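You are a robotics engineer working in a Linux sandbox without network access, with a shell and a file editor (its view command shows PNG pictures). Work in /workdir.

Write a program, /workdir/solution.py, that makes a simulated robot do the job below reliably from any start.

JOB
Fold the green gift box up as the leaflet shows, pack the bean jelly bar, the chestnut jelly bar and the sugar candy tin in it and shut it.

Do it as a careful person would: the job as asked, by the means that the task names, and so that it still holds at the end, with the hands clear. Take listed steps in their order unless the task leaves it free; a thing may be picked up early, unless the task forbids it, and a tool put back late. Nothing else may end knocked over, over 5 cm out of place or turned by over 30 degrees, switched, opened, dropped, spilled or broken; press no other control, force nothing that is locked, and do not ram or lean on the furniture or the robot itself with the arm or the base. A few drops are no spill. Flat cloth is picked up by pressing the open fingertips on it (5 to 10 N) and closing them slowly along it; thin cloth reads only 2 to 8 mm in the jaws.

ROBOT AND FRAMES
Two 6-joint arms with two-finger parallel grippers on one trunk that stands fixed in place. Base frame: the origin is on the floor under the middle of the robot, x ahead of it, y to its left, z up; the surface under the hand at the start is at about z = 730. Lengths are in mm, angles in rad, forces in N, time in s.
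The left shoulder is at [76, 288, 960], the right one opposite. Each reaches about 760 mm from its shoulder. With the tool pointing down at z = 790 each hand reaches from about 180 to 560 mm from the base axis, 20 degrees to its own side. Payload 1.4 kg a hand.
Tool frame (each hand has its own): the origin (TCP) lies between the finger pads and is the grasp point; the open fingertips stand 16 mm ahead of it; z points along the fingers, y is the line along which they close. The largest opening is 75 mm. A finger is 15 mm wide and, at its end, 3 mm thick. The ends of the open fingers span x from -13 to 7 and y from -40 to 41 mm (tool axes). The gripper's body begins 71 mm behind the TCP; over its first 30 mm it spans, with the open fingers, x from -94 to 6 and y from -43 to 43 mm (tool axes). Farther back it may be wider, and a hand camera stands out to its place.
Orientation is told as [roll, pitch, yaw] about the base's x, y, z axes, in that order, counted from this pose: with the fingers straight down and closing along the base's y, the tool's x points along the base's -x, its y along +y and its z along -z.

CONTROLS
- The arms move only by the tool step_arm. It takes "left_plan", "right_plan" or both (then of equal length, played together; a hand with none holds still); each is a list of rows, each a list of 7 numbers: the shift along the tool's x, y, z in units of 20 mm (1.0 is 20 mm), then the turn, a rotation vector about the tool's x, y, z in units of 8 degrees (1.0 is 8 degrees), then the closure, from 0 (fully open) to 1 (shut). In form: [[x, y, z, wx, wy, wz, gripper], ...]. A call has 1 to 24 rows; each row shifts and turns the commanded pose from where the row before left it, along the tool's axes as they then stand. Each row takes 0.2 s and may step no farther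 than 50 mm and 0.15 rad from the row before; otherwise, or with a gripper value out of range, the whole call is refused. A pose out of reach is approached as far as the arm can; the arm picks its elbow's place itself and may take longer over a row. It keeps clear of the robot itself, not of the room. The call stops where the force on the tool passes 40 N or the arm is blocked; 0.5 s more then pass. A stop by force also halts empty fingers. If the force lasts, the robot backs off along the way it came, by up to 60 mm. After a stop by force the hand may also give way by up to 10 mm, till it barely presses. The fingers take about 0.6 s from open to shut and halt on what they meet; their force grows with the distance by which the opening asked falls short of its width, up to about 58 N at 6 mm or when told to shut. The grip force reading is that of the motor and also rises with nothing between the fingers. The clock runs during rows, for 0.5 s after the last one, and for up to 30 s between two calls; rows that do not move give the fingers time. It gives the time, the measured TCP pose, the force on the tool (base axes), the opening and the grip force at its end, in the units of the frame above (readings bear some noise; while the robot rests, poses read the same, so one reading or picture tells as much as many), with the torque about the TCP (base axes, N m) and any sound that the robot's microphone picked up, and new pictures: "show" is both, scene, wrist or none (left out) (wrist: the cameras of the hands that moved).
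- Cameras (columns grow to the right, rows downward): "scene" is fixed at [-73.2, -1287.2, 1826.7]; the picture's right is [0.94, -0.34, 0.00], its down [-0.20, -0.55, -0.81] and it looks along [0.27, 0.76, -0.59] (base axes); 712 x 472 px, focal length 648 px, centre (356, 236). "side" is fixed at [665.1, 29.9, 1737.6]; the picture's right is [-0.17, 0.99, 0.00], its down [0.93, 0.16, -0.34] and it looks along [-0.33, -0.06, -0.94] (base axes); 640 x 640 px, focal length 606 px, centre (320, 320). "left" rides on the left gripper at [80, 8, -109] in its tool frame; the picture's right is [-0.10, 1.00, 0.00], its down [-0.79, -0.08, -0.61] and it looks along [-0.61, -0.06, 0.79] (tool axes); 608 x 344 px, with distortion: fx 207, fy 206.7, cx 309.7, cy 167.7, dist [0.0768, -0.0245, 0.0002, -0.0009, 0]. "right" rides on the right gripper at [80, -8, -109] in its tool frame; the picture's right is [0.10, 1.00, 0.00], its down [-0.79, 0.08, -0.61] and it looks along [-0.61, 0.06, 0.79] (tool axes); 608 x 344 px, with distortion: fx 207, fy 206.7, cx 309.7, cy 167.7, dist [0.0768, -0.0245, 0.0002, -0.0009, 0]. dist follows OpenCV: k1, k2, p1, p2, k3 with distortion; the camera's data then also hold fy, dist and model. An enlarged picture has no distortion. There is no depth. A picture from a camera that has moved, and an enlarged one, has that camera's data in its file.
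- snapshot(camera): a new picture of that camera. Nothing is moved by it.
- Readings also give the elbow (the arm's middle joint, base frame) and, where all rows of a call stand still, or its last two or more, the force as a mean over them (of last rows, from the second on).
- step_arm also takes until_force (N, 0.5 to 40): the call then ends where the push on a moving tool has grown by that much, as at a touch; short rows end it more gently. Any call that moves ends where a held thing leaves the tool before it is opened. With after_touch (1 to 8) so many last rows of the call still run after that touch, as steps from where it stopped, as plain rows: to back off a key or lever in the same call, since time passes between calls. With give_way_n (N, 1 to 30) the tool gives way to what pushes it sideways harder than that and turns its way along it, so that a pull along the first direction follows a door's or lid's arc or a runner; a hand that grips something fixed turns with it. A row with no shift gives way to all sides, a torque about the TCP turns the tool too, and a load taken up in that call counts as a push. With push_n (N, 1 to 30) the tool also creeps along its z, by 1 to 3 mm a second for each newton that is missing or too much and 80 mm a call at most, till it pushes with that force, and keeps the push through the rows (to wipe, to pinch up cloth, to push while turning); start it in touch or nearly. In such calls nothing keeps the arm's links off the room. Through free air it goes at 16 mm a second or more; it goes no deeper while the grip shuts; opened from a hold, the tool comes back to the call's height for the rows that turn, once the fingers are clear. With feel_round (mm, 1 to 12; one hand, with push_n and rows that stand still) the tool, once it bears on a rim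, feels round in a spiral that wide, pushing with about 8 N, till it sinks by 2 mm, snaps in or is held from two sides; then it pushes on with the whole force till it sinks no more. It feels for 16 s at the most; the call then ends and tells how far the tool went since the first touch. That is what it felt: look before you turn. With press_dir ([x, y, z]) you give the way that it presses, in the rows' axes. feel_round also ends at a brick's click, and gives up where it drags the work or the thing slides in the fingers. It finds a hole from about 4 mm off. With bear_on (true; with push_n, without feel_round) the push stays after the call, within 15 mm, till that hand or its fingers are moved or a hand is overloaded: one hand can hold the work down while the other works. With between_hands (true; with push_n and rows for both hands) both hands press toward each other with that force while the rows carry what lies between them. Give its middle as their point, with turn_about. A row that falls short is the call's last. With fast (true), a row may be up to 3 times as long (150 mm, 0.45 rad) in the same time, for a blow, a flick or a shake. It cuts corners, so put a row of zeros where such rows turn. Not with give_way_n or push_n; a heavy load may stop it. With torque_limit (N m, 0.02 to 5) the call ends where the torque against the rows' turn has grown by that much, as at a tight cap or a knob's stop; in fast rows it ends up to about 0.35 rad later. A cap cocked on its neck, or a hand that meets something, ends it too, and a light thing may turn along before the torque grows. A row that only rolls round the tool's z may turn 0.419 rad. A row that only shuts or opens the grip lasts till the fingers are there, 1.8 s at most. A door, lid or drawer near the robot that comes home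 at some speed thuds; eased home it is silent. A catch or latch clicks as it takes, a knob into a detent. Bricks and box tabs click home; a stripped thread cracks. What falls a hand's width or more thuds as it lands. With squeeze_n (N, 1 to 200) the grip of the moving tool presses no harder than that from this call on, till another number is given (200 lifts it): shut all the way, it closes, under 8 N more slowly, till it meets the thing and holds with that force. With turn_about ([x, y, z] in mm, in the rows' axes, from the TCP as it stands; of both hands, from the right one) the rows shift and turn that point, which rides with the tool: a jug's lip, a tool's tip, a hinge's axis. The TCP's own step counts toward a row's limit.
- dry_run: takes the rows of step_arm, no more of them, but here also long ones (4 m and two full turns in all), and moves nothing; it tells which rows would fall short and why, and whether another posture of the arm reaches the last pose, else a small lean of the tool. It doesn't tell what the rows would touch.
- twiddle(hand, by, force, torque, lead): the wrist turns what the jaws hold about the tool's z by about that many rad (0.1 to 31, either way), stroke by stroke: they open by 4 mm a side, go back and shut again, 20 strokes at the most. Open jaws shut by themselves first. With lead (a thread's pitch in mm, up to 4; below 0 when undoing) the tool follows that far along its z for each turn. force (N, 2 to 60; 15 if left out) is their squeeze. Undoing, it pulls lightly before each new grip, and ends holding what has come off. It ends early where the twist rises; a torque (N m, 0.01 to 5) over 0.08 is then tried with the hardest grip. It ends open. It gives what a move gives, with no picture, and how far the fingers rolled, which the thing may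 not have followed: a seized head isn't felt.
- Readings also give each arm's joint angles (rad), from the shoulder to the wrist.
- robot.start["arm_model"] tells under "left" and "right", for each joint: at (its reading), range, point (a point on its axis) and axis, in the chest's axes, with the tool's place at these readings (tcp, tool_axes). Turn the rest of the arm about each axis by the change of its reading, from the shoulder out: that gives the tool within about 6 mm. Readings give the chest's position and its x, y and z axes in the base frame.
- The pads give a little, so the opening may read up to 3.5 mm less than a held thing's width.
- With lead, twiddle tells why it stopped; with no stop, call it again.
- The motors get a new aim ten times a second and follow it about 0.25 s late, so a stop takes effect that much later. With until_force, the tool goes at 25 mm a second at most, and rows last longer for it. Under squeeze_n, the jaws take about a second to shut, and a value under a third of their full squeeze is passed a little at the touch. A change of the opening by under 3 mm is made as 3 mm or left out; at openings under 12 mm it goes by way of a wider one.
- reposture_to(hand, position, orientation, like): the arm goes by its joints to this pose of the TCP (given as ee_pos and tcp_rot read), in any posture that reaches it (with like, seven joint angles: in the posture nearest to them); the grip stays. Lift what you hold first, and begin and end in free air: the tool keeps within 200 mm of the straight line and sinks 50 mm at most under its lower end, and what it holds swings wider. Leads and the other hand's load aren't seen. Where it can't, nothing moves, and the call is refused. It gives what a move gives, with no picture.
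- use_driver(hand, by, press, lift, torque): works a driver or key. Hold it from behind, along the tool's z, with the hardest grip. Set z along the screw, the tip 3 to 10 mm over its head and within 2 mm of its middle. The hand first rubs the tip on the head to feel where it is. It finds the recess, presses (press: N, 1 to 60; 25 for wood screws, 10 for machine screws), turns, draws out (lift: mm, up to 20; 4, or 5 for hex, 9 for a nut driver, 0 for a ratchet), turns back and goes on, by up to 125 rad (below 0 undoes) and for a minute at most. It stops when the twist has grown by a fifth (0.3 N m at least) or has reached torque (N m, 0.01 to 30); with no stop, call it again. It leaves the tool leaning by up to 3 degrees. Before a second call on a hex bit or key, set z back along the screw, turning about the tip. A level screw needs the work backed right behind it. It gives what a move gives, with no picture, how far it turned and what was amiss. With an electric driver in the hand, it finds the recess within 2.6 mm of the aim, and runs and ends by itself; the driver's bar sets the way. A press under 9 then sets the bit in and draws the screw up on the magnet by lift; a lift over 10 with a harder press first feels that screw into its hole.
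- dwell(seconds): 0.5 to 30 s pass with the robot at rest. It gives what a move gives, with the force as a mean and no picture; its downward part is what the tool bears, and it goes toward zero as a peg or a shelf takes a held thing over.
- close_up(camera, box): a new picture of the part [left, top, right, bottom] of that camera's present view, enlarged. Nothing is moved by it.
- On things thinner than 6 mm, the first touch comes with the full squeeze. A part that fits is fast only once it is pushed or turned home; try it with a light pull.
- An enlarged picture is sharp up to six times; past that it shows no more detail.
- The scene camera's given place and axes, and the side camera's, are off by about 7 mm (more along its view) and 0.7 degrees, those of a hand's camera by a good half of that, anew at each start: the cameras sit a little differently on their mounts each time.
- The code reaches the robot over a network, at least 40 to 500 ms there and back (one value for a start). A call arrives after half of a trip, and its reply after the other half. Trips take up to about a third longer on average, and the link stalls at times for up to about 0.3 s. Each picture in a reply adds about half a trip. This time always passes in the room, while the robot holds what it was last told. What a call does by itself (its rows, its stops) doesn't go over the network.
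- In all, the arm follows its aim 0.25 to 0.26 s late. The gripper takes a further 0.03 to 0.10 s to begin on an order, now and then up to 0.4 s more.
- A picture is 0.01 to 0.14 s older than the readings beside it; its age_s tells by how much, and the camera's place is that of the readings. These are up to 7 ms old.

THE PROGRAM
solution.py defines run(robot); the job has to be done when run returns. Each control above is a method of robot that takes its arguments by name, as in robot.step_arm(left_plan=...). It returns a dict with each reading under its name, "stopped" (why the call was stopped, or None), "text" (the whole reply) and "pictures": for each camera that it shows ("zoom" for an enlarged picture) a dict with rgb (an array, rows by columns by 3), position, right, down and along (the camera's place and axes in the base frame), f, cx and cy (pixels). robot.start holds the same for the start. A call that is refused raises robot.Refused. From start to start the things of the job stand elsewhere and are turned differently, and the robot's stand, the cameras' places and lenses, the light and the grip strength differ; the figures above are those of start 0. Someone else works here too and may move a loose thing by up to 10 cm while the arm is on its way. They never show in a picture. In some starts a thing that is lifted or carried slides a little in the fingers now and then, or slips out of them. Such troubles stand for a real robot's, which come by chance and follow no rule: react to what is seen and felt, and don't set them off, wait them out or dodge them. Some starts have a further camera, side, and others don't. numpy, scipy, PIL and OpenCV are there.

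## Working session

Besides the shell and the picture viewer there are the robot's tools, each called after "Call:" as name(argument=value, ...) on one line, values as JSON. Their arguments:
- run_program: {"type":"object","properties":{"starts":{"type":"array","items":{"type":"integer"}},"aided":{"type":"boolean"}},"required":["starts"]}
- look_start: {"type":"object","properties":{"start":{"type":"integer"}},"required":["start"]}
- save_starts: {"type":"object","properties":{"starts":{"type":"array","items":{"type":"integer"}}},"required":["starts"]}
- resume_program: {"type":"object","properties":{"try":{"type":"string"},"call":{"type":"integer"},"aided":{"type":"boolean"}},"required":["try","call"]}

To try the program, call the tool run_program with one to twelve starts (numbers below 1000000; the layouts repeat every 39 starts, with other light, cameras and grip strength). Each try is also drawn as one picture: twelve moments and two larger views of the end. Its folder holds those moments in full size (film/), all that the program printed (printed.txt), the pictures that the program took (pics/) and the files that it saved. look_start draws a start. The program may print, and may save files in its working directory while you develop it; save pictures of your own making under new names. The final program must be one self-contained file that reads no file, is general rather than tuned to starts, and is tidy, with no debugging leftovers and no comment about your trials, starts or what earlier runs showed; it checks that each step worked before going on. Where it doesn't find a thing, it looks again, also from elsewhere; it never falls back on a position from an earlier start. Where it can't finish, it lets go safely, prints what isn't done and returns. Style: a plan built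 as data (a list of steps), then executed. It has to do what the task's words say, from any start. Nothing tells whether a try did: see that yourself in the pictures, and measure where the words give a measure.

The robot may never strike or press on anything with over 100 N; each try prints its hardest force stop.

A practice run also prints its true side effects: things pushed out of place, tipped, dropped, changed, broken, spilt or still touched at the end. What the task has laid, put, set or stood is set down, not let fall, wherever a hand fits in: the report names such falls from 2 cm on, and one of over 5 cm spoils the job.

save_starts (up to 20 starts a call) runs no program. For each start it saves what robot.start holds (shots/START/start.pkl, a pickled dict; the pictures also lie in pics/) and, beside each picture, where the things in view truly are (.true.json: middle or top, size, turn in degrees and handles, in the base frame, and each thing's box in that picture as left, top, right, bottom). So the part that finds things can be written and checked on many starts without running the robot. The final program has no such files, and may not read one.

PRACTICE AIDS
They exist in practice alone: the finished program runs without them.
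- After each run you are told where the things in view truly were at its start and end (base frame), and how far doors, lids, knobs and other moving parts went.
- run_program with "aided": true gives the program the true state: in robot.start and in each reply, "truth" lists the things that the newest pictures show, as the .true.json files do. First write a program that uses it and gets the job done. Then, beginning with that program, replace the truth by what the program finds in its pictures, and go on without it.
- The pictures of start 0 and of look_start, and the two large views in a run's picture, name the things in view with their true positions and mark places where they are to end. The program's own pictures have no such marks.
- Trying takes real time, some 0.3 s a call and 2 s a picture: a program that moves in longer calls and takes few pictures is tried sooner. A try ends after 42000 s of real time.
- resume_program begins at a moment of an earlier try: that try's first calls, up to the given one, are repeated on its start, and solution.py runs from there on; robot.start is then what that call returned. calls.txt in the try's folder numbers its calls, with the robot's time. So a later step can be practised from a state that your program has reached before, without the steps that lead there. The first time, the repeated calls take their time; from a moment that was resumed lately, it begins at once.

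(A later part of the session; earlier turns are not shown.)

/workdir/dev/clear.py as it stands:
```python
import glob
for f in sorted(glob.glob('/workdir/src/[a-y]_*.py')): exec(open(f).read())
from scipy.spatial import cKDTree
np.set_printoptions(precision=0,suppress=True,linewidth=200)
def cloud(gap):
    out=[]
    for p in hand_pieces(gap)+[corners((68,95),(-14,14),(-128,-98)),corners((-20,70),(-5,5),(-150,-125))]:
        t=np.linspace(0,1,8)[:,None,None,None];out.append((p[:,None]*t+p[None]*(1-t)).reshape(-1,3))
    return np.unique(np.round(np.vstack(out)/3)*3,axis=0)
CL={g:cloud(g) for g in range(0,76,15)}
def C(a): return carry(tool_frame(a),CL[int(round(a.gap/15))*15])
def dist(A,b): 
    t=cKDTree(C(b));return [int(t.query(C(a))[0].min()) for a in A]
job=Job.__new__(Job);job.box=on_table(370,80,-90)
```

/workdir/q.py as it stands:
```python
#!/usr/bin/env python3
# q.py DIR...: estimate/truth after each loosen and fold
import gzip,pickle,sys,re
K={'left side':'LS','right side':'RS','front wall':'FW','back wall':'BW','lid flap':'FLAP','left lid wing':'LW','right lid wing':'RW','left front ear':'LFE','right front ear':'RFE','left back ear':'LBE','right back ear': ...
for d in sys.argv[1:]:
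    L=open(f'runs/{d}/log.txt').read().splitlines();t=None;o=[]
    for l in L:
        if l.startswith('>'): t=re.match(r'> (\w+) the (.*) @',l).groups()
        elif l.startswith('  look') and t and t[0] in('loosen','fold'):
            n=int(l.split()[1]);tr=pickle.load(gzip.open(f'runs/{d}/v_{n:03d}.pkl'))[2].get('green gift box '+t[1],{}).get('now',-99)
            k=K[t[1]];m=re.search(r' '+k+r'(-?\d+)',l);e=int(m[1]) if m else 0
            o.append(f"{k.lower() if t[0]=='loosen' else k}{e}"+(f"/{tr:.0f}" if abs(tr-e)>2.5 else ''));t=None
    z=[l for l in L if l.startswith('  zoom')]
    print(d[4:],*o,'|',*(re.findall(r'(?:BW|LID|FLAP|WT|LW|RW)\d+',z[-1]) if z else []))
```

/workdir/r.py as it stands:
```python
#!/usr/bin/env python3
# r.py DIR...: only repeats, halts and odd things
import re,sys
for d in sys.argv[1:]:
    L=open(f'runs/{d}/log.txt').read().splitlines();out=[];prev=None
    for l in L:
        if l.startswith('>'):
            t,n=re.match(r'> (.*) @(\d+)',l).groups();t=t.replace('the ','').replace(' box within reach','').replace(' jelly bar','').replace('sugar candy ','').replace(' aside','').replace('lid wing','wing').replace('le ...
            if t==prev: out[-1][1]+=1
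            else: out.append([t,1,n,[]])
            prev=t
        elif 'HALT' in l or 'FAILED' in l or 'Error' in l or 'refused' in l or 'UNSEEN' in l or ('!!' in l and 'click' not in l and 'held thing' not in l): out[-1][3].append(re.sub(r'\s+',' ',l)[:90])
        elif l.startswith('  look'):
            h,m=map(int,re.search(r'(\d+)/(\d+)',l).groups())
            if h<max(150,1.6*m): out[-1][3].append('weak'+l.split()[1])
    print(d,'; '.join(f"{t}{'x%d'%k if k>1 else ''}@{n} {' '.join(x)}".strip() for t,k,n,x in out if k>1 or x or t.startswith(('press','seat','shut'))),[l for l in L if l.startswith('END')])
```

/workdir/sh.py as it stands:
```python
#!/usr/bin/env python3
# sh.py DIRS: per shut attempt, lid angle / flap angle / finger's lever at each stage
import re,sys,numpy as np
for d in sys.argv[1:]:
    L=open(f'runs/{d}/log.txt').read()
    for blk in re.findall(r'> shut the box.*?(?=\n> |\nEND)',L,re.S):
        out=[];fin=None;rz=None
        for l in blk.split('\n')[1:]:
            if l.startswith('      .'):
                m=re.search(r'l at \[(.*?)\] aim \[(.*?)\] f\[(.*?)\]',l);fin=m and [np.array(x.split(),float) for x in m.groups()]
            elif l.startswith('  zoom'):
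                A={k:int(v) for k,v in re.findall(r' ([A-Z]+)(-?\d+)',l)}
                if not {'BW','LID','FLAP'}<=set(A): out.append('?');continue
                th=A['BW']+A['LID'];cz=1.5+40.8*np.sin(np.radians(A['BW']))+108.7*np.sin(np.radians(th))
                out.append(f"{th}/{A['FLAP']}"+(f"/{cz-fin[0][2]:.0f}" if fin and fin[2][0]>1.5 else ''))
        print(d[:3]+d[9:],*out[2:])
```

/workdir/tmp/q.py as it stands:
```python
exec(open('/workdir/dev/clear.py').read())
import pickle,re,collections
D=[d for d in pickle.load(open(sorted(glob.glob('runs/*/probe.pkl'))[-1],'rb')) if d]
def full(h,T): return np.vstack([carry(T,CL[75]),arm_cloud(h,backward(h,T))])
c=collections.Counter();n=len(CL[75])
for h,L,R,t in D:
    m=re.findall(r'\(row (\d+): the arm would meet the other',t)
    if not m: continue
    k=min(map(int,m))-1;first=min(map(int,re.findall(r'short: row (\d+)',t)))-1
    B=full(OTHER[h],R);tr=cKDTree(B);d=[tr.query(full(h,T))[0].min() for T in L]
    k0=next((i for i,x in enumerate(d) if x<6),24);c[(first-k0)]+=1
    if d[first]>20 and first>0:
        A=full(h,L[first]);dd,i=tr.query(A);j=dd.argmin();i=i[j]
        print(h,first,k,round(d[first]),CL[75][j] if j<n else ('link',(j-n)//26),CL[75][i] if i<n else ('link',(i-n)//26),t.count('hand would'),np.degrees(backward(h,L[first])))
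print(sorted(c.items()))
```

Call:
run_program(starts=[15,18,3,11,10,2], aided=true)

```text
start 15: the program ran to its end; ended at 1281 s after 501 calls; force stops 0; side effects: none; picture: runs/079_start15/film.png
truly, at the start (base frame, mm): green gift box middle [358.0, 36.0, 731.0], turned -58.0 degrees; bean jelly bar middle [360.0, 378.0, 739.0], turned -32.0 degrees; green gift box inside top [359.0, 37.0, 733.0], turned -58.0 degrees; chestnut jelly bar middle [521.0, 300.0, 739.0], turned -160.0 degrees; sugar candy tin middle [410.0, -163.0, 739.0], turned 145.0 degrees; green gift box inner wall middle [251.0, -32.0, 731.0], turned to 0.0 degrees (shut 90.0, open 0.0); green gift box wall top middle [270.0, -20.0, 731.0], turned to -0.0 degrees (shut 90.0, open 0.0); green gift box front wall middle [291.0, -7.0, 731.0], turned to -0.0 degrees (shut 90.0, open 0.0); green gift box right front ear middle [344.0, -94.0, 731.0], turned to -0.0 degrees (shut 90.0, open 0.0); green gift box left front ear middle [235.0, 79.0, 731.0], turned to -0.0 degrees (shut 90.0, open 0.0); green gift box right side middle [413.0, -50.0, 731.0], turned to 0.0 degrees (shut 90.0, open 0.0); green gift box left side middle [303.0, 122.0, 731.0], turned to 0.0 degrees (shut 90.0, open 0.0); green gift box left back ear middle [370.0, 164.0, 731.0], turned to 0.0 degrees (shut 90.0, open 0.0); green gift box left lid wing middle [441.0, 197.0, 731.0], turned to 0.0 degrees (shut 90.0, open 0.0); green gift box back wall middle [425.0, 79.0, 731.0], turned to -0.0 degrees (shut 90.0, open 0.0); green gift box right back ear middle [479.0, -8.0, 731.0], turned to 0.0 degrees (shut 90.0, open 0.0)
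truly, at the end (base frame, mm): green gift box middle [407.0, 94.0, 731.0], turned 174.0 degrees; bean jelly bar middle [436.0, 71.0, 742.0], turned -6.0 degrees; green gift box inside top [407.0, 93.0, 733.0], turned 174.0 degrees; chestnut jelly bar middle [437.0, 111.0, 742.0], turned 174.0 degrees; sugar candy tin middle [368.0, 96.0, 742.0], turned -178.0 degrees; green gift box wall top middle [413.0, 150.0, 773.0], turned to 89.0 degrees (shut 90.0, open 0.0); green gift box lid flap middle [413.0, 142.0, 756.0], turned to 86.2 degrees (shut 90.0, open 0.0); green gift box lid middle [407.0, 87.0, 772.0], turned to 93.1 degrees (shut 90.0, open 0.0); green gift box right front ear middle [358.0, 156.0, 752.0], turned to 89.5 degrees (shut 90.0, open 0.0); green gift box front wall middle [414.0, 153.0, 752.0], turned to 89.3 degrees (shut 90.0, open 0.0); green gift box inner wall middle [413.0, 146.0, 752.0], turned to 90.0 degrees (shut 90.0, open 0.0); green gift box back wall middle [401.0, 35.0, 752.0], turned to 86.9 degrees (shut 90.0, open 0.0); green gift box right lid wing middle [332.0, 98.0, 758.0], turned to 97.7 degrees (shut 90.0, open 0.0); green gift box left back ear middle [459.0, 32.0, 752.0], turned to 89.3 degrees (shut 90.0, open 0.0); green gift box right side middle [326.0, 103.0, 752.0], turned to 89.8 degrees (shut 90.0, open 0.0); green gift box left front ear middle [469.0, 144.0, 752.0], turned to 89.5 degrees (shut 90.0, open 0.0)
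truly, parts that move: green gift box inner wall turns from 90 (shut) to 0 (open) degrees: 0 at the start, 0 to 109.3 on the way, 90 at the end; green gift box wall top turns from 90 (shut) to 0 (open) degrees: -0 at the start, -0 to 89.5 on the way, 89 at the end; green gift box front wall turns from 90 (shut) to 0 (open) degrees: -0 at the start, -0 to 90.6 on the way, 89.3 at the end; green gift box right front ear turns from 90 (shut) to 0 (open) degrees: -0 at the start, -26.6 to 146.9 on the way, 89.5 at the end; green gift box left front ear turns from 90 (shut) to 0 (open) degrees: -0 at the start, -14.4 to 150.5 on the way, 89.5 at the end; green gift box right side turns from 90 (shut) to 0 (open) degrees: 0 at the start, -0.1 to 145.4 on the way, 89.8 at the end; green gift box left side turns from 90 (shut) to 0 (open) degrees: 0 at the start, 0 to 141.2 on the way, 89 at the end; green gift box left back ear turns from 90 (shut) to 0 (open) degrees: 0 at the start, -14.4 to 145.5 on the way, 89.3 at the end

start 18: the program ran to its end; ended at 1142 s after 463 calls; force stops 0; side effects: none; picture: runs/079_start18/film.png
truly, at the start (base frame, mm): green gift box middle [522.0, 157.0, 731.0], turned -135.0 degrees; bean jelly bar middle [632.0, 342.0, 739.0], turned -128.0 degrees; green gift box inside top [523.0, 155.0, 733.0], turned -135.0 degrees; chestnut jelly bar middle [510.0, 436.0, 739.0], turned 132.0 degrees; sugar candy tin middle [409.0, 4.0, 739.0], turned -54.0 degrees; green gift box inner wall middle [432.0, 247.0, 731.0], turned to 0.0 degrees (shut 90.0, open 0.0); green gift box wall top middle [449.0, 230.0, 731.0], turned to -0.0 degrees (shut 90.0, open 0.0); green gift box front wall middle [466.0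, 213.0, 731.0], turned to -0.0 degrees (shut 90.0, open 0.0); green gift box left front ear middle [537.0, 286.0, 731.0], turned to -0.0 degrees (shut 90.0, open 0.0); green gift box right front ear middle [392.0, 143.0, 731.0], turned to -0.0 degrees (shut 90.0, open 0.0); green gift box right side middle [450.0, 85.0, 731.0], turned to 0.0 degrees (shut 90.0, open 0.0); green gift box left side middle [595.0, 229.0, 731.0], turned to 0.0 degrees (shut 90.0, open 0.0); green gift box right back ear middle [506.0, 29.0, 731.0], turned to 0.0 degrees (shut 90.0, open 0.0); green gift box right lid wing middle [567.0, -19.0, 731.0], turned to 0.0 degrees (shut 90.0, open 0.0); green gift box back wall middle [578.0, 100.0, 731.0], turned to -0.0 degrees (shut 90.0, open 0.0); green gift box left back ear middle [650.0, 172.0, 731.0], turned to 0.0 degrees (shut 90.0, open 0.0)
truly, at the end (base frame, mm): green gift box middle [419.0, 90.0, 731.0], turned 171.0 degrees; bean jelly bar middle [439.0, 61.0, 742.0], turned 171.0 degrees; green gift box inside top [419.0, 89.0, 733.0], turned 171.0 degrees; chestnut jelly bar middle [446.0, 100.0, 742.0], turned 171.0 degrees; sugar candy tin middle [380.0, 91.0, 742.0], turned -57.0 degrees; green gift box wall top middle [428.0, 146.0, 773.0], turned to 90.7 degrees (shut 90.0, open 0.0); green gift box lid middle [418.0, 83.0, 772.0], turned to 93.1 degrees (shut 90.0, open 0.0); green gift box lid flap middle [427.0, 138.0, 756.0], turned to 86.1 degrees (shut 90.0, open 0.0); green gift box right front ear middle [373.0, 154.0, 752.0], turned to 89.5 degrees (shut 90.0, open 0.0); green gift box front wall middle [428.0, 149.0, 752.0], turned to 89.3 degrees (shut 90.0, open 0.0); green gift box inner wall middle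 [427.0, 142.0, 752.0], turned to 88.4 degrees (shut 90.0, open 0.0); green gift box back wall middle [409.0, 31.0, 752.0], turned to 86.9 degrees (shut 90.0, open 0.0); green gift box right lid wing middle [345.0, 98.0, 758.0], turned to 102.1 degrees (shut 90.0, open 0.0); green gift box left back ear middle [468.0, 26.0, 752.0], turned to 89.3 degrees (shut 90.0, open 0.0); green gift box right side middle [339.0, 103.0, 752.0], turned to 90.3 degrees (shut 90.0, open 0.0); green gift box left front ear middle [483.0, 136.0, 752.0], turned to 89.5 degrees (shut 90.0, open 0.0)
truly, parts that move: green gift box inner wall turns from 90 (shut) to 0 (open) degrees: 0 at the start, 0 to 109.6 on the way, 88.4 at the end; green gift box wall top turns from 90 (shut) to 0 (open) degrees: -0 at the start, -0 to 96.6 on the way, 90.7 at the end; green gift box front wall turns from 90 (shut) to 0 (open) degrees: -0 at the start, -0 to 90.6 on the way, 89.3 at the end; green gift box left front ear turns from 90 (shut) to 0 (open) degrees: -0 at the start, -9.1 to 152.5 on the way, 89.5 at the end; green gift box right front ear turns from 90 (shut) to 0 (open) degrees: -0 at the start, -20.3 to 148.1 on the way, 89.5 at the end; green gift box right side turns from 90 (shut) to 0 (open) degrees: 0 at the start, -1 to 143.1 on the way, 90.3 at the end; green gift box left side turns from 90 (shut) to 0 (open) degrees: 0 at the start, 0 to 138.6 on the way, 89.2 at the end; green gift box right back ear turns from 90 (shut) to 0 (open) degrees: 0 at the start, -20.2 to 155.4 on the way, 89.3 at the end

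start 3: the program ran to its end; ended at 1197 s after 464 calls; force stops 0; side effects: none; picture: runs/079_start3/film.png
truly, at the start (base frame, mm): green gift box middle [473.0, 74.0, 731.0], turned -113.0 degrees; bean jelly bar middle [447.0, 256.0, 739.0], turned -31.0 degrees; green gift box inside top [474.0, 73.0, 733.0], turned -113.0 degrees; chestnut jelly bar middle [573.0, 283.0, 739.0], turned 90.0 degrees; sugar candy tin middle [448.0, -105.0, 739.0], turned 163.0 degrees; green gift box right front ear middle [358.0, 12.0, 731.0], turned to -0.0 degrees (shut 90.0, open 0.0); green gift box right side middle [433.0, -20.0, 731.0], turned to 0.0 degrees (shut 90.0, open 0.0); green gift box inner wall middle [356.0, 124.0, 731.0], turned to 0.0 degrees (shut 90.0, open 0.0); green gift box wall top middle [377.0, 115.0, 731.0], turned to -0.0 degrees (shut 90.0, open 0.0); green gift box front wall middle [399.0, 105.0, 731.0], turned to -0.0 degrees (shut 90.0, open 0.0); green gift box left front ear middle [438.0, 200.0, 731.0], turned to -0.0 degrees (shut 90.0, open 0.0); green gift box left side middle [513.0, 168.0, 731.0], turned to 0.0 degrees (shut 90.0, open 0.0); green gift box right back ear middle [505.0, -51.0, 731.0], turned to 0.0 degrees (shut 90.0, open 0.0); green gift box back wall middle [546.0, 42.0, 731.0], turned to -0.0 degrees (shut 90.0, open 0.0); green gift box left back ear middle [585.0, 136.0, 731.0], turned to 0.0 degrees (shut 90.0, open 0.0); green gift box right lid wing middle [581.0, -72.0, 731.0], turned to 0.0 degrees (shut 90.0, open 0.0)
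truly, at the end (base frame, mm): green gift box middle [416.0, 102.0, 731.0], turned 167.0 degrees; bean jelly bar middle [434.0, 75.0, 742.0], turned -13.0 degrees; green gift box inside top [416.0, 100.0, 733.0], turned 167.0 degrees; chestnut jelly bar middle [446.0, 112.0, 742.0], turned -13.0 degrees; sugar candy tin middle [377.0, 107.0, 742.0], turned -167.0 degrees; green gift box wall top middle [429.0, 156.0, 772.0], turned to 91.2 degrees (shut 90.0, open 0.0); green gift box lid middle [415.0, 95.0, 772.0], turned to 93.1 degrees (shut 90.0, open 0.0); green gift box lid flap middle [427.0, 148.0, 756.0], turned to 86.2 degrees (shut 90.0, open 0.0); green gift box right front ear middle [374.0, 169.0, 752.0], turned to 89.5 degrees (shut 90.0, open 0.0); green gift box inner wall middle [428.0, 153.0, 752.0], turned to 87.8 degrees (shut 90.0, open 0.0); green gift box front wall middle [429.0, 160.0, 752.0], turned to 89.3 degrees (shut 90.0, open 0.0); green gift box right lid wing middle [342.0, 114.0, 758.0], turned to 95.3 degrees (shut 90.0, open 0.0); green gift box right side middle [337.0, 120.0, 752.0], turned to 89.5 degrees (shut 90.0, open 0.0); green gift box left back ear middle [461.0, 34.0, 752.0], turned to 89.3 degrees (shut 90.0, open 0.0); green gift box back wall middle [403.0, 43.0, 752.0], turned to 86.9 degrees (shut 90.0, open 0.0); green gift box left front ear middle [483.0, 144.0, 752.0], turned to 89.5 degrees (shut 90.0, open 0.0)
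truly, parts that move: green gift box right front ear turns from 90 (shut) to 0 (open) degrees: -0 at the start, -16.6 to 148.2 on the way, 89.5 at the end; green gift box right side turns from 90 (shut) to 0 (open) degrees: 0 at the start, -0.3 to 141.8 on the way, 89.5 at the end; green gift box inner wall turns from 90 (shut) to 0 (open) degrees: 0 at the start, 0 to 110.3 on the way, 87.8 at the end; green gift box wall top turns from 90 (shut) to 0 (open) degrees: -0 at the start, -0 to 97 on the way, 91.2 at the end; green gift box front wall turns from 90 (shut) to 0 (open) degrees: -0 at the start, -0 to 91 on the way, 89.3 at the end; green gift box left front ear turns from 90 (shut) to 0 (open) degrees: -0 at the start, -13.5 to 148.9 on the way, 89.5 at the end; green gift box left side turns from 90 (shut) to 0 (open) degrees: 0 at the start, 0 to 140.7 on the way, 89.5 at the end; green gift box right back ear turns from 90 (shut) to 0 (open) degrees: 0 at the start, -16.6 to 155.4 on the way, 89.3 at the end

start 11: the program ran to its end; ended at 1411 s after 569 calls; force stops 1, the hardest at 40 N; side effects: none; picture: runs/079_start11/film.png
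truly, at the start (base frame, mm): green gift box middle [312.0, -97.0, 731.0], turned -72.0 degrees; bean jelly bar middle [414.0, 217.0, 739.0], turned -109.0 degrees; green gift box inside top [314.0, -96.0, 733.0], turned -72.0 degrees; chestnut jelly bar middle [215.0, 101.0, 739.0], turned -168.0 degrees; sugar candy tin middle [247.0, -330.0, 739.0], turned -138.0 degrees; green gift box left back ear middle [356.0, 25.0, 731.0], turned to 0.0 degrees (shut 90.0, open 0.0); green gift box left side middle [281.0, 1.0, 731.0], turned to 0.0 degrees (shut 90.0, open 0.0); green gift box left lid wing middle [433.0, 39.0, 731.0], turned to 0.0 degrees (shut 90.0, open 0.0); green gift box right side middle [343.0, -194.0, 731.0], turned to 0.0 degrees (shut 90.0, open 0.0); green gift box right front ear middle [266.0, -219.0, 731.0], turned to -0.0 degrees (shut 90.0, open 0.0); green gift box back wall middle [388.0, -72.0, 731.0], turned to -0.0 degrees (shut 90.0, open 0.0); green gift box left front ear middle [203.0, -24.0, 731.0], turned to -0.0 degrees (shut 90.0, open 0.0); green gift box right back ear middle [419.0, -169.0, 731.0], turned to 0.0 degrees (shut 90.0, open 0.0); green gift box lid middle [459.0, -49.0, 731.0], turned to -0.0 degrees (shut 90.0, open 0.0); green gift box front wall middle [236.0, -121.0, 731.0], turned to -0.0 degrees (shut 90.0, open 0.0); green gift box wall top middle [213.0, -128.0, 731.0], turned to -0.0 degrees (shut 90.0, open 0.0)
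truly, at the end (base frame, mm): green gift box middle [416.0, 93.0, 731.0], turned 180.0 degrees; bean jelly bar middle [443.0, 70.0, 742.0], turned 180.0 degrees; green gift box inside top [416.0, 91.0, 733.0], turned 180.0 degrees; sugar candy tin middle [376.0, 90.0, 742.0], turned 115.0 degrees; green gift box wall top middle [417.0, 149.0, 773.0], turned to 86.2 degrees (shut 90.0, open 0.0); green gift box lid flap middle [417.0, 141.0, 757.0], turned to 86.4 degrees (shut 90.0, open 0.0); green gift box lid middle [416.0, 86.0, 773.0], turned to 92.9 degrees (shut 90.0, open 0.0); green gift box inner wall middle [417.0, 145.0, 753.0], turned to 92.8 degrees (shut 90.0, open 0.0); green gift box front wall middle [417.0, 152.0, 752.0], turned to 89.3 degrees (shut 90.0, open 0.0); green gift box right front ear middle [361.0, 149.0, 752.0], turned to 89.5 degrees (shut 90.0, open 0.0); green gift box back wall middle [416.0, 33.0, 752.0], turned to 86.9 degrees (shut 90.0, open 0.0); green gift box right lid wing middle [341.0, 89.0, 758.0], turned to 95.1 degrees (shut 90.0, open 0.0); green gift box left back ear middle [474.0, 37.0, 752.0], turned to 89.3 degrees (shut 90.0, open 0.0); green gift box right side middle [335.0, 94.0, 752.0], turned to 89.6 degrees (shut 90.0, open 0.0); green gift box right back ear middle [358.0, 38.0, 752.0], turned to 89.3 degrees (shut 90.0, open 0.0); green gift box left lid wing middle [492.0, 88.0, 758.0], turned to 93.6 degrees (shut 90.0, open 0.0)
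truly, parts that move: green gift box left back ear turns from 90 (shut) to 0 (open) degrees: 0 at the start, -9.9 to 157.5 on the way, 89.3 at the end; green gift box left side turns from 90 (shut) to 0 (open) degrees: 0 at the start, 0 to 139 on the way, 89 at the end; green gift box left lid wing turns from 90 (shut) to 0 (open) degrees: 0 at the start, 0 to 158.5 on the way, 93.6 at the end; green gift box right side turns from 90 (shut) to 0 (open) degrees: 0 at the start, 0 to 143.7 on the way, 89.6 at the end; green gift box right front ear turns from 90 (shut) to 0 (open) degrees: -0 at the start, -22 to 145.7 on the way, 89.5 at the end; green gift box back wall turns from 90 (shut) to 0 (open) degrees: -0 at the start, -0.3 to 90.7 on the way, 86.9 at the end; green gift box left front ear turns from 90 (shut) to 0 (open) degrees: -0 at the start, -9.9 to 150.5 on the way, 89.5 at the end; green gift box right back ear turns from 90 (shut) to 0 (open) degrees: 0 at the start, -22 to 154.1 on the way, 89.3 at the end

start 10: the program ran to its end; ended at 1113 s after 423 calls; force stops 0; side effects: none; picture: runs/079_start10/film.png
truly, at the start (base frame, mm): green gift box middle [486.0, 63.0, 731.0], turned 83.0 degrees; bean jelly bar middle [499.0, 284.0, 739.0], turned -82.0 degrees; green gift box inside top [484.0, 64.0, 733.0], turned 83.0 degrees; chestnut jelly bar middle [592.0, 258.0, 739.0], turned 74.0 degrees; sugar candy tin middle [509.0, -166.0, 739.0], turned 121.0 degrees; green gift box left lid wing middle [319.0, -9.0, 731.0], turned to 0.0 degrees (shut 90.0, open 0.0); green gift box left back ear middle [395.0, -28.0, 731.0], turned to 0.0 degrees (shut 90.0, open 0.0); green gift box lid middle [333.0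, 82.0, 731.0], turned to -0.0 degrees (shut 90.0, open 0.0); green gift box left side middle [474.0, -38.0, 731.0], turned to 0.0 degrees (shut 90.0, open 0.0); green gift box back wall middle [407.0, 73.0, 731.0], turned to -0.0 degrees (shut 90.0, open 0.0); green gift box lid flap middle [263.0, 91.0, 731.0], turned to -0.0 degrees (shut 90.0, open 0.0); green gift box left front ear middle [554.0, -48.0, 731.0], turned to -0.0 degrees (shut 90.0, open 0.0); green gift box right lid wing middle [342.0, 174.0, 731.0], turned to 0.0 degrees (shut 90.0, open 0.0); green gift box right back ear middle [420.0, 174.0, 731.0], turned to 0.0 degrees (shut 90.0, open 0.0); green gift box front wall middle [565.0, 54.0, 731.0], turned to -0.0 degrees (shut 90.0, open 0.0); green gift box right side middle [498.0, 165.0, 731.0], turned to -0.0 degrees (shut 90.0, open 0.0)
truly, at the end (base frame, mm): green gift box middle [421.0, 93.0, 732.0], turned 165.0 degrees; bean jelly bar middle [491.0, 362.0, 739.0], turned 0.0 degrees; green gift box inside top [420.0, 91.0, 733.0], turned 165.0 degrees; chestnut jelly bar middle [494.0, 448.0, 739.0], turned 0.0 degrees; sugar candy tin middle [386.0, 324.0, 739.0], turned 161.0 degrees; green gift box right side middle [342.0, 114.0, 752.0], turned to 89.8 degrees (shut 90.0, open 0.0); green gift box right back ear middle [350.0, 54.0, 752.0], turned to 91.0 degrees (shut 90.0, open 0.0); green gift box right front ear middle [381.0, 161.0, 752.0], turned to 89.5 degrees (shut 90.0, open 0.0); green gift box right lid wing middle [309.0, -40.0, 746.0], turned to 100.1 degrees (shut 90.0, open 0.0); green gift box back wall middle [400.0, 16.0, 732.0], turned to -0.0 degrees (shut 90.0, open 0.0); green gift box left lid wing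 middle [453.0, -77.0, 746.0], turned to 99.3 degrees (shut 90.0, open 0.0); green gift box wall top middle [435.0, 147.0, 772.0], turned to 94.3 degrees (shut 90.0, open 0.0); green gift box inner wall middle [434.0, 144.0, 752.0], turned to 84.7 degrees (shut 90.0, open 0.0); green gift box front wall middle [436.0, 151.0, 752.0], turned to 89.3 degrees (shut 90.0, open 0.0); green gift box lid middle [381.0, -56.0, 731.0], turned to 0.0 degrees (shut 90.0, open 0.0); green gift box lid flap middle [363.0, -124.0, 732.0], turned to 0.1 degrees (shut 90.0, open 0.0)
truly, parts that move: green gift box left lid wing turns from 90 (shut) to 0 (open) degrees: 0 at the start, 0 to 166.2 on the way, 99.3 at the end; green gift box left back ear turns from 90 (shut) to 0 (open) degrees: 0 at the start, -9.1 to 145.1 on the way, 85 at the end; green gift box lid turns from 90 (shut) to 0 (open) degrees: -0 at the start, -1.3 to 0.4 on the way, 0 at the end; green gift box left side turns from 90 (shut) to 0 (open) degrees: 0 at the start, 0 to 138.6 on the way, 89.6 at the end; green gift box back wall turns from 90 (shut) to 0 (open) degrees: -0 at the start, -0.6 to 11.6 on the way, -0 at the end; green gift box lid flap turns from 90 (shut) to 0 (open) degrees: -0 at the start, -0 to 0.1 on the way, 0.1 at the end; green gift box left front ear turns from 90 (shut) to 0 (open) degrees: -0 at the start, -9.1 to 151.3 on the way, 89.5 at the end; green gift box right lid wing turns from 90 (shut) to 0 (open) degrees: 0 at the start, 0 to 167.7 on the way, 100.1 at the end
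FAILED fold the right lid wing

start 2: the program ran to its end; ended at 1215 s after 491 calls; force stops 1, the hardest at 41 N; side effects: none; picture: runs/079_start2/film.png
truly, at the start (base frame, mm): green gift box middle [261.0, 85.0, 731.0], turned -112.0 degrees; bean jelly bar middle [236.0, 272.0, 739.0], turned -22.0 degrees; green gift box inside top [263.0, 85.0, 733.0], turned -112.0 degrees; chestnut jelly bar middle [360.0, 344.0, 739.0], turned 177.0 degrees; sugar candy tin middle [241.0, -150.0, 739.0], turned -16.0 degrees; green gift box right side middle [222.0, -9.0, 731.0], turned to 0.0 degrees (shut 90.0, open 0.0); green gift box right back ear middle [296.0, -39.0, 731.0], turned to 0.0 degrees (shut 90.0, open 0.0); green gift box back wall middle [335.0, 55.0, 731.0], turned to -0.0 degrees (shut 90.0, open 0.0); green gift box right front ear middle [147.0, 22.0, 731.0], turned to -0.0 degrees (shut 90.0, open 0.0); green gift box right lid wing middle [371.0, -59.0, 731.0], turned to 0.0 degrees (shut 90.0, open 0.0); green gift box front wall middle [187.0, 116.0, 731.0], turned to -0.0 degrees (shut 90.0, open 0.0); green gift box lid middle [404.0, 27.0, 731.0], turned to -0.0 degrees (shut 90.0, open 0.0); green gift box wall top middle [165.0, 125.0, 731.0], turned to -0.0 degrees (shut 90.0, open 0.0); green gift box inner wall middle [144.0, 134.0, 731.0], turned to -0.0 degrees (shut 90.0, open 0.0); green gift box left side middle [300.0, 180.0, 731.0], turned to 0.0 degrees (shut 90.0, open 0.0); green gift box left back ear middle [373.0, 150.0, 731.0], turned to 0.0 degrees (shut 90.0, open 0.0)
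truly, at the end (base frame, mm): green gift box middle [415.0, 100.0, 731.0], turned 176.0 degrees; green gift box inside top [414.0, 99.0, 733.0], turned 176.0 degrees; chestnut jelly bar middle [442.0, 115.0, 742.0], turned 176.0 degrees; sugar candy tin middle [374.0, 97.0, 742.0], turned -108.0 degrees; green gift box wall top middle [418.0, 156.0, 773.0], turned to 86.4 degrees (shut 90.0, open 0.0); green gift box lid middle [414.0, 93.0, 773.0], turned to 92.9 degrees (shut 90.0, open 0.0); green gift box lid flap middle [418.0, 148.0, 757.0], turned to 86.4 degrees (shut 90.0, open 0.0); green gift box inner wall middle [418.0, 152.0, 753.0], turned to 92.6 degrees (shut 90.0, open 0.0); green gift box front wall middle [418.0, 159.0, 752.0], turned to 89.3 degrees (shut 90.0, open 0.0); green gift box right lid wing middle [339.0, 100.0, 758.0], turned to 96.0 degrees (shut 90.0, open 0.0); green gift box back wall middle [411.0, 40.0, 752.0], turned to 86.9 degrees (shut 90.0, open 0.0); green gift box right side middle [333.0, 105.0, 752.0], turned to 89.8 degrees (shut 90.0, open 0.0); green gift box left front ear middle [474.0, 153.0, 752.0], turned to 89.5 degrees (shut 90.0, open 0.0); green gift box left back ear middle [469.0, 41.0, 752.0], turned to 89.3 degrees (shut 90.0, open 0.0); green gift box right back ear middle [353.0, 48.0, 752.0], turned to 89.3 degrees (shut 90.0, open 0.0); green gift box left lid wing middle [489.0, 91.0, 758.0], turned to 97.0 degrees (shut 90.0, open 0.0)
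truly, parts that move: green gift box right side turns from 90 (shut) to 0 (open) degrees: 0 at the start, 0 to 142.4 on the way, 89.8 at the end; green gift box right back ear turns from 90 (shut) to 0 (open) degrees: 0 at the start, -18.5 to 153.3 on the way, 89.3 at the end; green gift box back wall turns from 90 (shut) to 0 (open) degrees: -0 at the start, -0.2 to 90.7 on the way, 86.9 at the end; green gift box right front ear turns from 90 (shut) to 0 (open) degrees: -0 at the start, -18.5 to 146.6 on the way, 89.5 at the end; green gift box right lid wing turns from 90 (shut) to 0 (open) degrees: 0 at the start, 0 to 162.1 on the way, 96 at the end; green gift box front wall turns from 90 (shut) to 0 (open) degrees: -0 at the start, -0 to 90.6 on the way, 89.3 at the end; green gift box lid turns from 90 (shut) to 0 (open) degrees: -0 at the start, -1.6 to 92.9 on the way, 92.9 at the end; green gift box wall top turns from 90 (shut) to 0 (open) degrees: -0 at the start, -0 to 97.1 on the way, 86.4 at the end
```

```bash
cd /workdir && D=$(cd runs; ls -d 079_*); ./r.py $D; ./q.py $D; ./sh.py $D
```

```text
079_start10 set chestnutx2@36  HALT 40 the chestnut jelly bar is not in the jaws  HALT 44 the chestnut jelly bar is not where it was; set tinx2@58; layx5@79; fold Lsidex2@128; layx2@282; fold Rwingx6@326 FAILED fold the right lid wing ['END @399 t1090']
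079_start11 set tinx2@45; layx3@67; fold Lsidex2@101; loosen Rsidex2@136  !! 137 right hand out of reach, approached as far as the arm can: row 18 (row 18: the arm  !! 139 stopped (right hand): the arm was blocked (hand on the robot's body); the commande  !! 140 right hand out of reach, approached as far as the arm can: row 4 (row 4: the arm w  !! 149 right hand out of reach, approached as far as the arm can: row 18 (row 18: joint 4; fold Rside@166  !! 168 left hand out of reach, approached as far as the arm can: row 10 (row 10: the arm   !! 170 left hand out of reach, approached as far as the arm can: row 1 (row 1: the arm wo  !! 171 left hand out of reach, approached as far as the arm can: row 3 (row 3: the arm wo  !! 172 left hand out of reach, approached as far as the arm can: row 2 (row 2: the arm wo  !! 173 left hand out of reach, approached as far as the arm can: row 2 (row 2: the arm wo  !! 174 left hand out of reach, approached as far as the arm can: row 2 (row 2: the arm wo  !! 175 left hand out of reach, approached as far as the arm can: row 2 (row 2: the arm wo  !! 176 left hand out of reach, approached as far as the arm can: row 2 (row 2: the arm wo  !! 177 left hand out of reach, approached as far as the arm can: row 2 (row 2: the arm wo  !! 177 stopped in row 3 (right hand): the force on the tool passed its limit at 40 N (the  !! 178 left hand out of reach, approached as far as the arm can: row 2 (row 2: the arm wo  HALT 178 a pose was out of reach; seat tabs@328; fold Lwingx2@362; shut box@502; press lid home@532 ['END @542 t1386']
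079_start15 set tinx2@36; layx4@57; fold Lsidex2@100; seat tabs@284; shut box@438; press lid home@468 ['END @478 t1253']
079_start18 layx3@48; fold Lsidex2@82; fold Lwingx2@246; shut box@395; press lid home@425 ['END @435 t1114']
079_start2 set tinx2@36; layx2@64; fold Rside@125  !! 127 left hand out of reach, approached as far as the arm can: row 9 (row 9: the arm wo  !! 129 left hand out of reach, approached as far as the arm can: row 1 (row 1: the arm wo  !! 130 left hand out of reach, approached as far as the arm can: row 2 (row 2: the arm wo  !! 131 left hand out of reach, approached as far as the arm can: row 2 (row 2: the arm wo  !! 132 left hand out of reach, approached as far as the arm can: row 2 (row 2: the arm wo  !! 133 left hand out of reach, approached as far as the arm can: row 2 (row 2: the arm wo  !! 134 left hand out of reach, approached as far as the arm can: row 2 (row 2: the arm wo  !! 135 left hand out of reach, approached as far as the arm can: row 2 (row 2: the arm wo  !! 136 left hand out of reach, approached as far as the arm can: row 2 (row 2: the arm wo  !! 136 stopped in row 3 (right hand): the force on the tool passed its limit at 41 N (the  !! 137 left hand out of reach, approached as far as the arm can: row 2 (row 2: the arm wo  HALT 137 a pose was out of reach; loosen Fwall@217  !! 219 left hand out of reach, approached as far as the arm can: row 8 (row 8: the arm wo; fold Lwingx2@284; shut box@430; press lid home@458 ['END @468 t1186']
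079_start3 set tinx3@46  HALT 62 stopped in row 8 (left hand): the held thing left the tool; the commanded pose is  HALT 67 the sugar candy tin is not where it was; layx2@81; fold Lsidex2@107; shut box@404; press lid home@432 ['END @442 t1169']
start10 ls10/13 LS23 LS84 RS84 LFE89 RFE84 LBE86 RBE92 fw11 LS84 lw13 LW101 RW51/100 RW50/100 RW50/100 RW50/100 RW50/100 RW51/100 | RW100 LW99 WT94
start11 ls11 LS20 LS84 rs5 rs16 RS44 RS86 LFE88 RFE85 LBE94 RBE91 fw11 LS84 lw9/14 LW23 LW95 RW96 bw6/10 FLAP62 BW39 | WT86 BW87 RW95 LID93 FLAP86
start15 ls11 LS42/22 LS85 rs16 RS86 LFE89 RFE87 LBE86 RBE92 fw11 LS86 lw16 LW98 RW99 bw4/10 FLAP65 BW40 | BW87 WT89 LID93 FLAP86 RW98
start18 ls10 LS21 LS83 RS84 LFE90 RFE87 LBE92 RBE91 fw10 LS84 lw10/15 LW23 LW98 RW104 bw6/10 FLAP65 BW39 | WT91 BW87 RW102 LID93 FLAP86
start2 ls11 LS84 rs17 RS30 RS85 LFE89 RFE85 LBE93 RBE91 fw10 LS85 lw10/14 LW17/23 LW99 RW96 bw6/10 FLAP63 BW29/40 | RW96 BW87 WT86 LID93 FLAP86
start3 ls11 LS20/23 LS85 RS84 LFE88 RFE87 LBE92 RBE91 fw10 LS86 lw12 LW93 RW97 bw6/10 FLAP65 BW35/39 | WT91 BW87 RW95 LID93 FLAP86
07911 155/57 151/92/22 151/102/22 152/112/23 166/114/27 173/90 177/89 178/88 178/88
07915 154/67 150/96/24 150/109/24 151/116/26 166/114/23 172/90 177/89 177/88 ?
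07918 156/67 152/97/20 152/108/21 151/116/26 167/117/22 175/89 180/86 180/86 ?
0792 153/61 150/97/22 150/112/26 149/119/27 165/123/26 175/89 175/89 ?
0793 155/62 151/98/22 151/108/25 151/116/24 166/118/25 175/89 177/88 ?
```

```bash
cd /workdir && cat src/d_vision.py | sed -n '/^def coverage/,$p'; ./s.py 079_start10 260 430
```

```text
def coverage(views, box, folds):
    """How much more green than else the views show within the outline of the blank."""
    frames, score = panel_frames(box, folds), 0
    for view in views:
        outline = np.zeros(view.clear.shape, np.uint8)
        for name, T in frames.items():
            points = view.pixels(carry(T, np.pad(PANELS[name][3], ((0, 0), (0, 1)), constant_values=CARD / 2)))
            cv2.fillPoly(outline, [np.round(points).astype(np.int32)], 1)
        score += view.card[outline > 0].sum()
    return score / 25


def likeliest_folds(views, box, folds, guesses):
    """The folds, changed by that guess with which the outline and the edges that move agree best with the views."""
    if not guesses:
        return folds
    chosen = CARRIED_BY[:, [CREASES.index(crease) for crease in guesses[0]]].any(1)[EDGE_PANEL]

    def merit(bent):
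        matches = [match_edges(view, view.camera, panel_frames(box, bent), 4, chosen) for view in views]
        return coverage(views, box, bent) + sum(np.where(m.found, 1 - np.abs(m.offset) / 2, -1.5).sum() for m in matches)

    return max(({**folds, **guess} for guess in guesses), key=merit)


# ---------------------------------------------------------------- calibration

FINGER_BACK = [(11, 3.9), (5, 4.8), (-2, 6.2), (-10, 7.7), (-20, 11.7), (-30, 16.0), (-40, 20.3), (-48, 23.5)]


def finger_marks(arm, views):
    """Rays to the outline of the open fingers, with the tool points and directions that they measure."""
    image = np.mean([view.rgb[..., 1] + view.excess for view in views], 0)
    marks = [(vec(6, s * (JAWS / 2 + thick), z), vec(0, s, 0)) for s in (-1, 1) for z, thick in FINGER_BACK]
    marks += [(vec(5, s * (JAWS / 2 + 1.5), 17.3), vec(0, 0, 1)) for s in (-1, 1)]
    steps, found = np.arange(-7, 7, 0.1), []
    for point, direction in marks:
        line = views[0].project(carry(inverse(arm.mount()), point + steps[:, None] * direction))
        profile = cv2.GaussianBlur(sample(image, line), (1, 0), sigmaX=0.1, sigmaY=4).ravel()
        found.append((point, line[5 + np.argmax(profile[10:] - profile[:-10])], direction))
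    return found


def calibrate(arms, sightings, box, marks):
    """Find both arms' errors and the box's place from camera poses measured against the flat blank."""
    doubt = np.r_[np.radians([1, 0.7, 0.8, 4, 2.5, 2.5]), 20, 8, 8, 4, 4, 4, np.radians([0.3] * 3)]
    doubt = np.r_[doubt, doubt, 100, 100, 1]

    def placed(x):
        return frame(box[:3, 3] + (x[30], x[31], 0), turn([0, 0, x[32]]) @ box[:3, :3])

    def residuals(x):
        errors = dict(zip(HANDS, (x[:15], x[15:30])))
        parts = []
        for view, relative, root in sightings:
            arm, e = arms[view.hand], errors[view.hand]
            slip = inverse(placed(x) @ relative) @ arm.tool(view.joints, e) @ arm.mount(e)
            parts.append(root @ np.r_[slip[:3, 3], rotvec(slip[:3, :3])])
        for view, found in marks:
            to_camera = inverse(arms[view.hand].mount(errors[view.hand]))
            point, pixel, direction = (np.array(column) for column in zip(*found))
            along = np.where(direction[:, 2:] > 0, (0, 1, 0), (0, 0, -1) + 0.35 * direction)
            seen = view.project(carry(to_camera, point))
            normal = unit((view.project(carry(to_camera, point + along)) - seen)[:, ::-1] * (1, -1))
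            parts.append(((pixel - seen) * normal).sum(1) / 0.4)
        return np.concatenate(parts + [x / doubt])

    start = np.r_[arms["left"].errors, arms["right"].errors, 0, 0, 0]
    result = least_squares(residuals, start, x_scale=doubt, loss="soft_l1", f_scale=2, max_nfev=30)
    arms["left"].errors, arms["right"].errors = result.x[:15], result.x[15:30]
    misfit = np.linalg.norm(result.fun[:6 * len(sightings)].reshape(-1, 6), axis=1)
    return placed(result.x), misfit


# ---------------------------------------------------------------- the table from above

CELL = 4.0
MAP_X, MAP_Y = np.meshgrid(np.arange(40, 1000, CELL), np.arange(-620, 800, CELL), indexing="ij")
FLAT = dict.fromkeys(CREASES, 0.0)
SEATED = dict.fromkeys(("wall top", "inner wall", "left side", "right side", "left front ear", "right front ear"), 90.0)
FIXED = np.full(20, 1e-5)


def from_above(view, image, height):
    """An image of the view laid out on a level plane over the table."""
    points = carry(inverse(view.camera), np.dstack([MAP_X, MAP_Y, np.full_like(MAP_X, TABLE + height)]))
    return sample(image, np.where(points[..., 2:] > 20, view.project(points), -9))


def search_blank(view, folds=FLAT):
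    """The likeliest places of the blank, folded like that, in one view, best first."""
    seen = from_above(view, view.card, CARD)
    if seen.max() <= 0:
        return []
    sight = vec(np.median(MAP_X[seen > 0]), np.median(MAP_Y[seen > 0]), TABLE) - view.camera[:3, 3]
    outlines = [carry(T, np.pad(PANELS[name][3], ((0, 0), (0, 1)))) for name, T in panel_frames(frame(), folds).items()]
    half, places = 66, []
    seen = np.pad(seen, half)
    for yaw in range(0, 360, 6):
        shape = np.zeros((2 * half + 1,) * 2, np.float32)
        for points in outlines:
            outline = ((points @ rz(yaw).T)[:, :2] - points[:, 2:] * sight[:2] / sight[2]) / CELL + half
            cv2.fillPoly(shape, [np.round(outline[:, ::-1]).astype(np.int32)], 1)
        scores = cv2.matchTemplate(seen, 2 * shape - cv2.dilate(shape, np.ones((11, 11))), cv2.TM_CCORR)
        cell = np.unravel_index(scores.argmax(), scores.shape)
        places.append((scores[cell], frame((MAP_X[cell], MAP_Y[cell], TABLE), rz(yaw))))
    peaks = [place for k, place in enumerate(places) if place[0] >= max(places[k - 1][0], places[k - 59][0])]
    return [box for _, box in sorted(peaks, key=lambda place: -place[0])[:3]]


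def sight_blank(view, boxes):
    """The camera's pose against the flat blank and that pose's weight, or None where no guess fits."""
    view.doubt = vec(20, 20, 20, 0.08, 0.08, 0.08)
    reaches = (30, 24, 20, 16, 12, 8, 6, 4, 3, 3)
    fit = max((fit_blank([view], box, FLAT, FIXED[:6], FIXED[6:], reaches) for box in boxes),
              key=lambda fit: fit.hits.sum() - fit.misses.sum(), default=None)
    if fit is None or fit.hits.sum() < max(70, 4 * fit.misses.sum()):
        return None
    spread = np.linalg.inv(fit.weights[20:, 20:] + np.diag(view.doubt ** -2)) + np.diag([0.4 ** 2] * 3 + [0.002 ** 2] * 3)
    return view, inverse(fit.box) @ fit.cameras[0], np.linalg.cholesky(np.linalg.inv(spread)).T


def trusted(fit):
    return fit.hits.sum() > max(150, 1.6 * fit.misses.sum())


def track_blank(views, box, folds, guesses, firm):
    """Fit the blank where it was, else near there, else wherever the first view shows its shape; then seek panels that stray."""
    def refine(box, folds):
        return fit_blank(views, box, folds, vec(6, 6, 0.5, 0.004, 0.004, 0.06), doubts, (10, 7, 5, 3, 3))

    def attempt(box, wide):
        if wide:
            box = fit_blank(views, box, folds, vec(30, 30, 0.1, 1e-3, 1e-3, 0.3), np.ones(len(CREASES)), (30, 24, 18, 12, 8, 5)).box
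        fit = refine(box, likeliest_folds(views, box, folds, guesses))
        return refine(level(fit.box), likeliest_folds(views, fit.box, fit.folds, guesses))

    def merit(fit):
        return coverage(views, fit.box, fit.folds) + fit.hits.sum() - fit.misses.sum()

    doubts = [0.5 if name in firm else 4 if abs(folds[name]) > 5 or guesses and name in guesses[0] else 0.3 for name in CREASES]
    fits = [attempt(level(box), False)]
    if fits[0].hits.sum() < 4 * fits[0].misses.sum():
        fits.append(attempt(level(box), True))
    if not any(map(trusted, fits)):
        fits += [attempt(guess, True) for guess in search_blank(views[0], folds)]
    fit = max(fits, key=merit)
    for index, name in enumerate(CREASES, 1):
        if name not in firm and fit.misses[index] > 6 + fit.hits[index] / 2:
            swings = [{name: fit.folds[name] + change} for change in range(-36, 37, 4)]
            fit = max(fit, refine(level(fit.box), likeliest_folds(views, fit.box, fit.folds, swings)), key=merit)
    return fit


079_start10 
lay @282 |292 567/102 [416 78] -76 WT90(94) IW90(85) RFE90
lay @292 |302 553/147 [423 92] -103
loosen left lid wing @302 |311 576/166 [429 94] -104 LW13
fold left lid wing @311 |326 597/164 [430 92] -105 LW101
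fold right lid wing @326 |344 602/113 [430 93] -105 RW51(100)
fold right lid wing @344 |355 585/128 [430 93] -105
fold right lid wing @355 |366 589/120 [430 93] -105
fold right lid wing @366 |377 589/123 [430 93] -105
fold right lid wing @377 |388 587/119 [431 93] -105
fold right lid wing @388 |399 562/137 [430 93] -105 FAILED fold the right lid wing END @399 t1090 zoom 401 [421, 93, 732], 255, 0) RW100 RBE91 LW99 RS90 RFE90 FW89 WT94 IW85 zoom 403 [421, 93, 732], 255, 0) RW100 RBE91 LW99 RS90 RFE90 FW89 WT94 IW85
```

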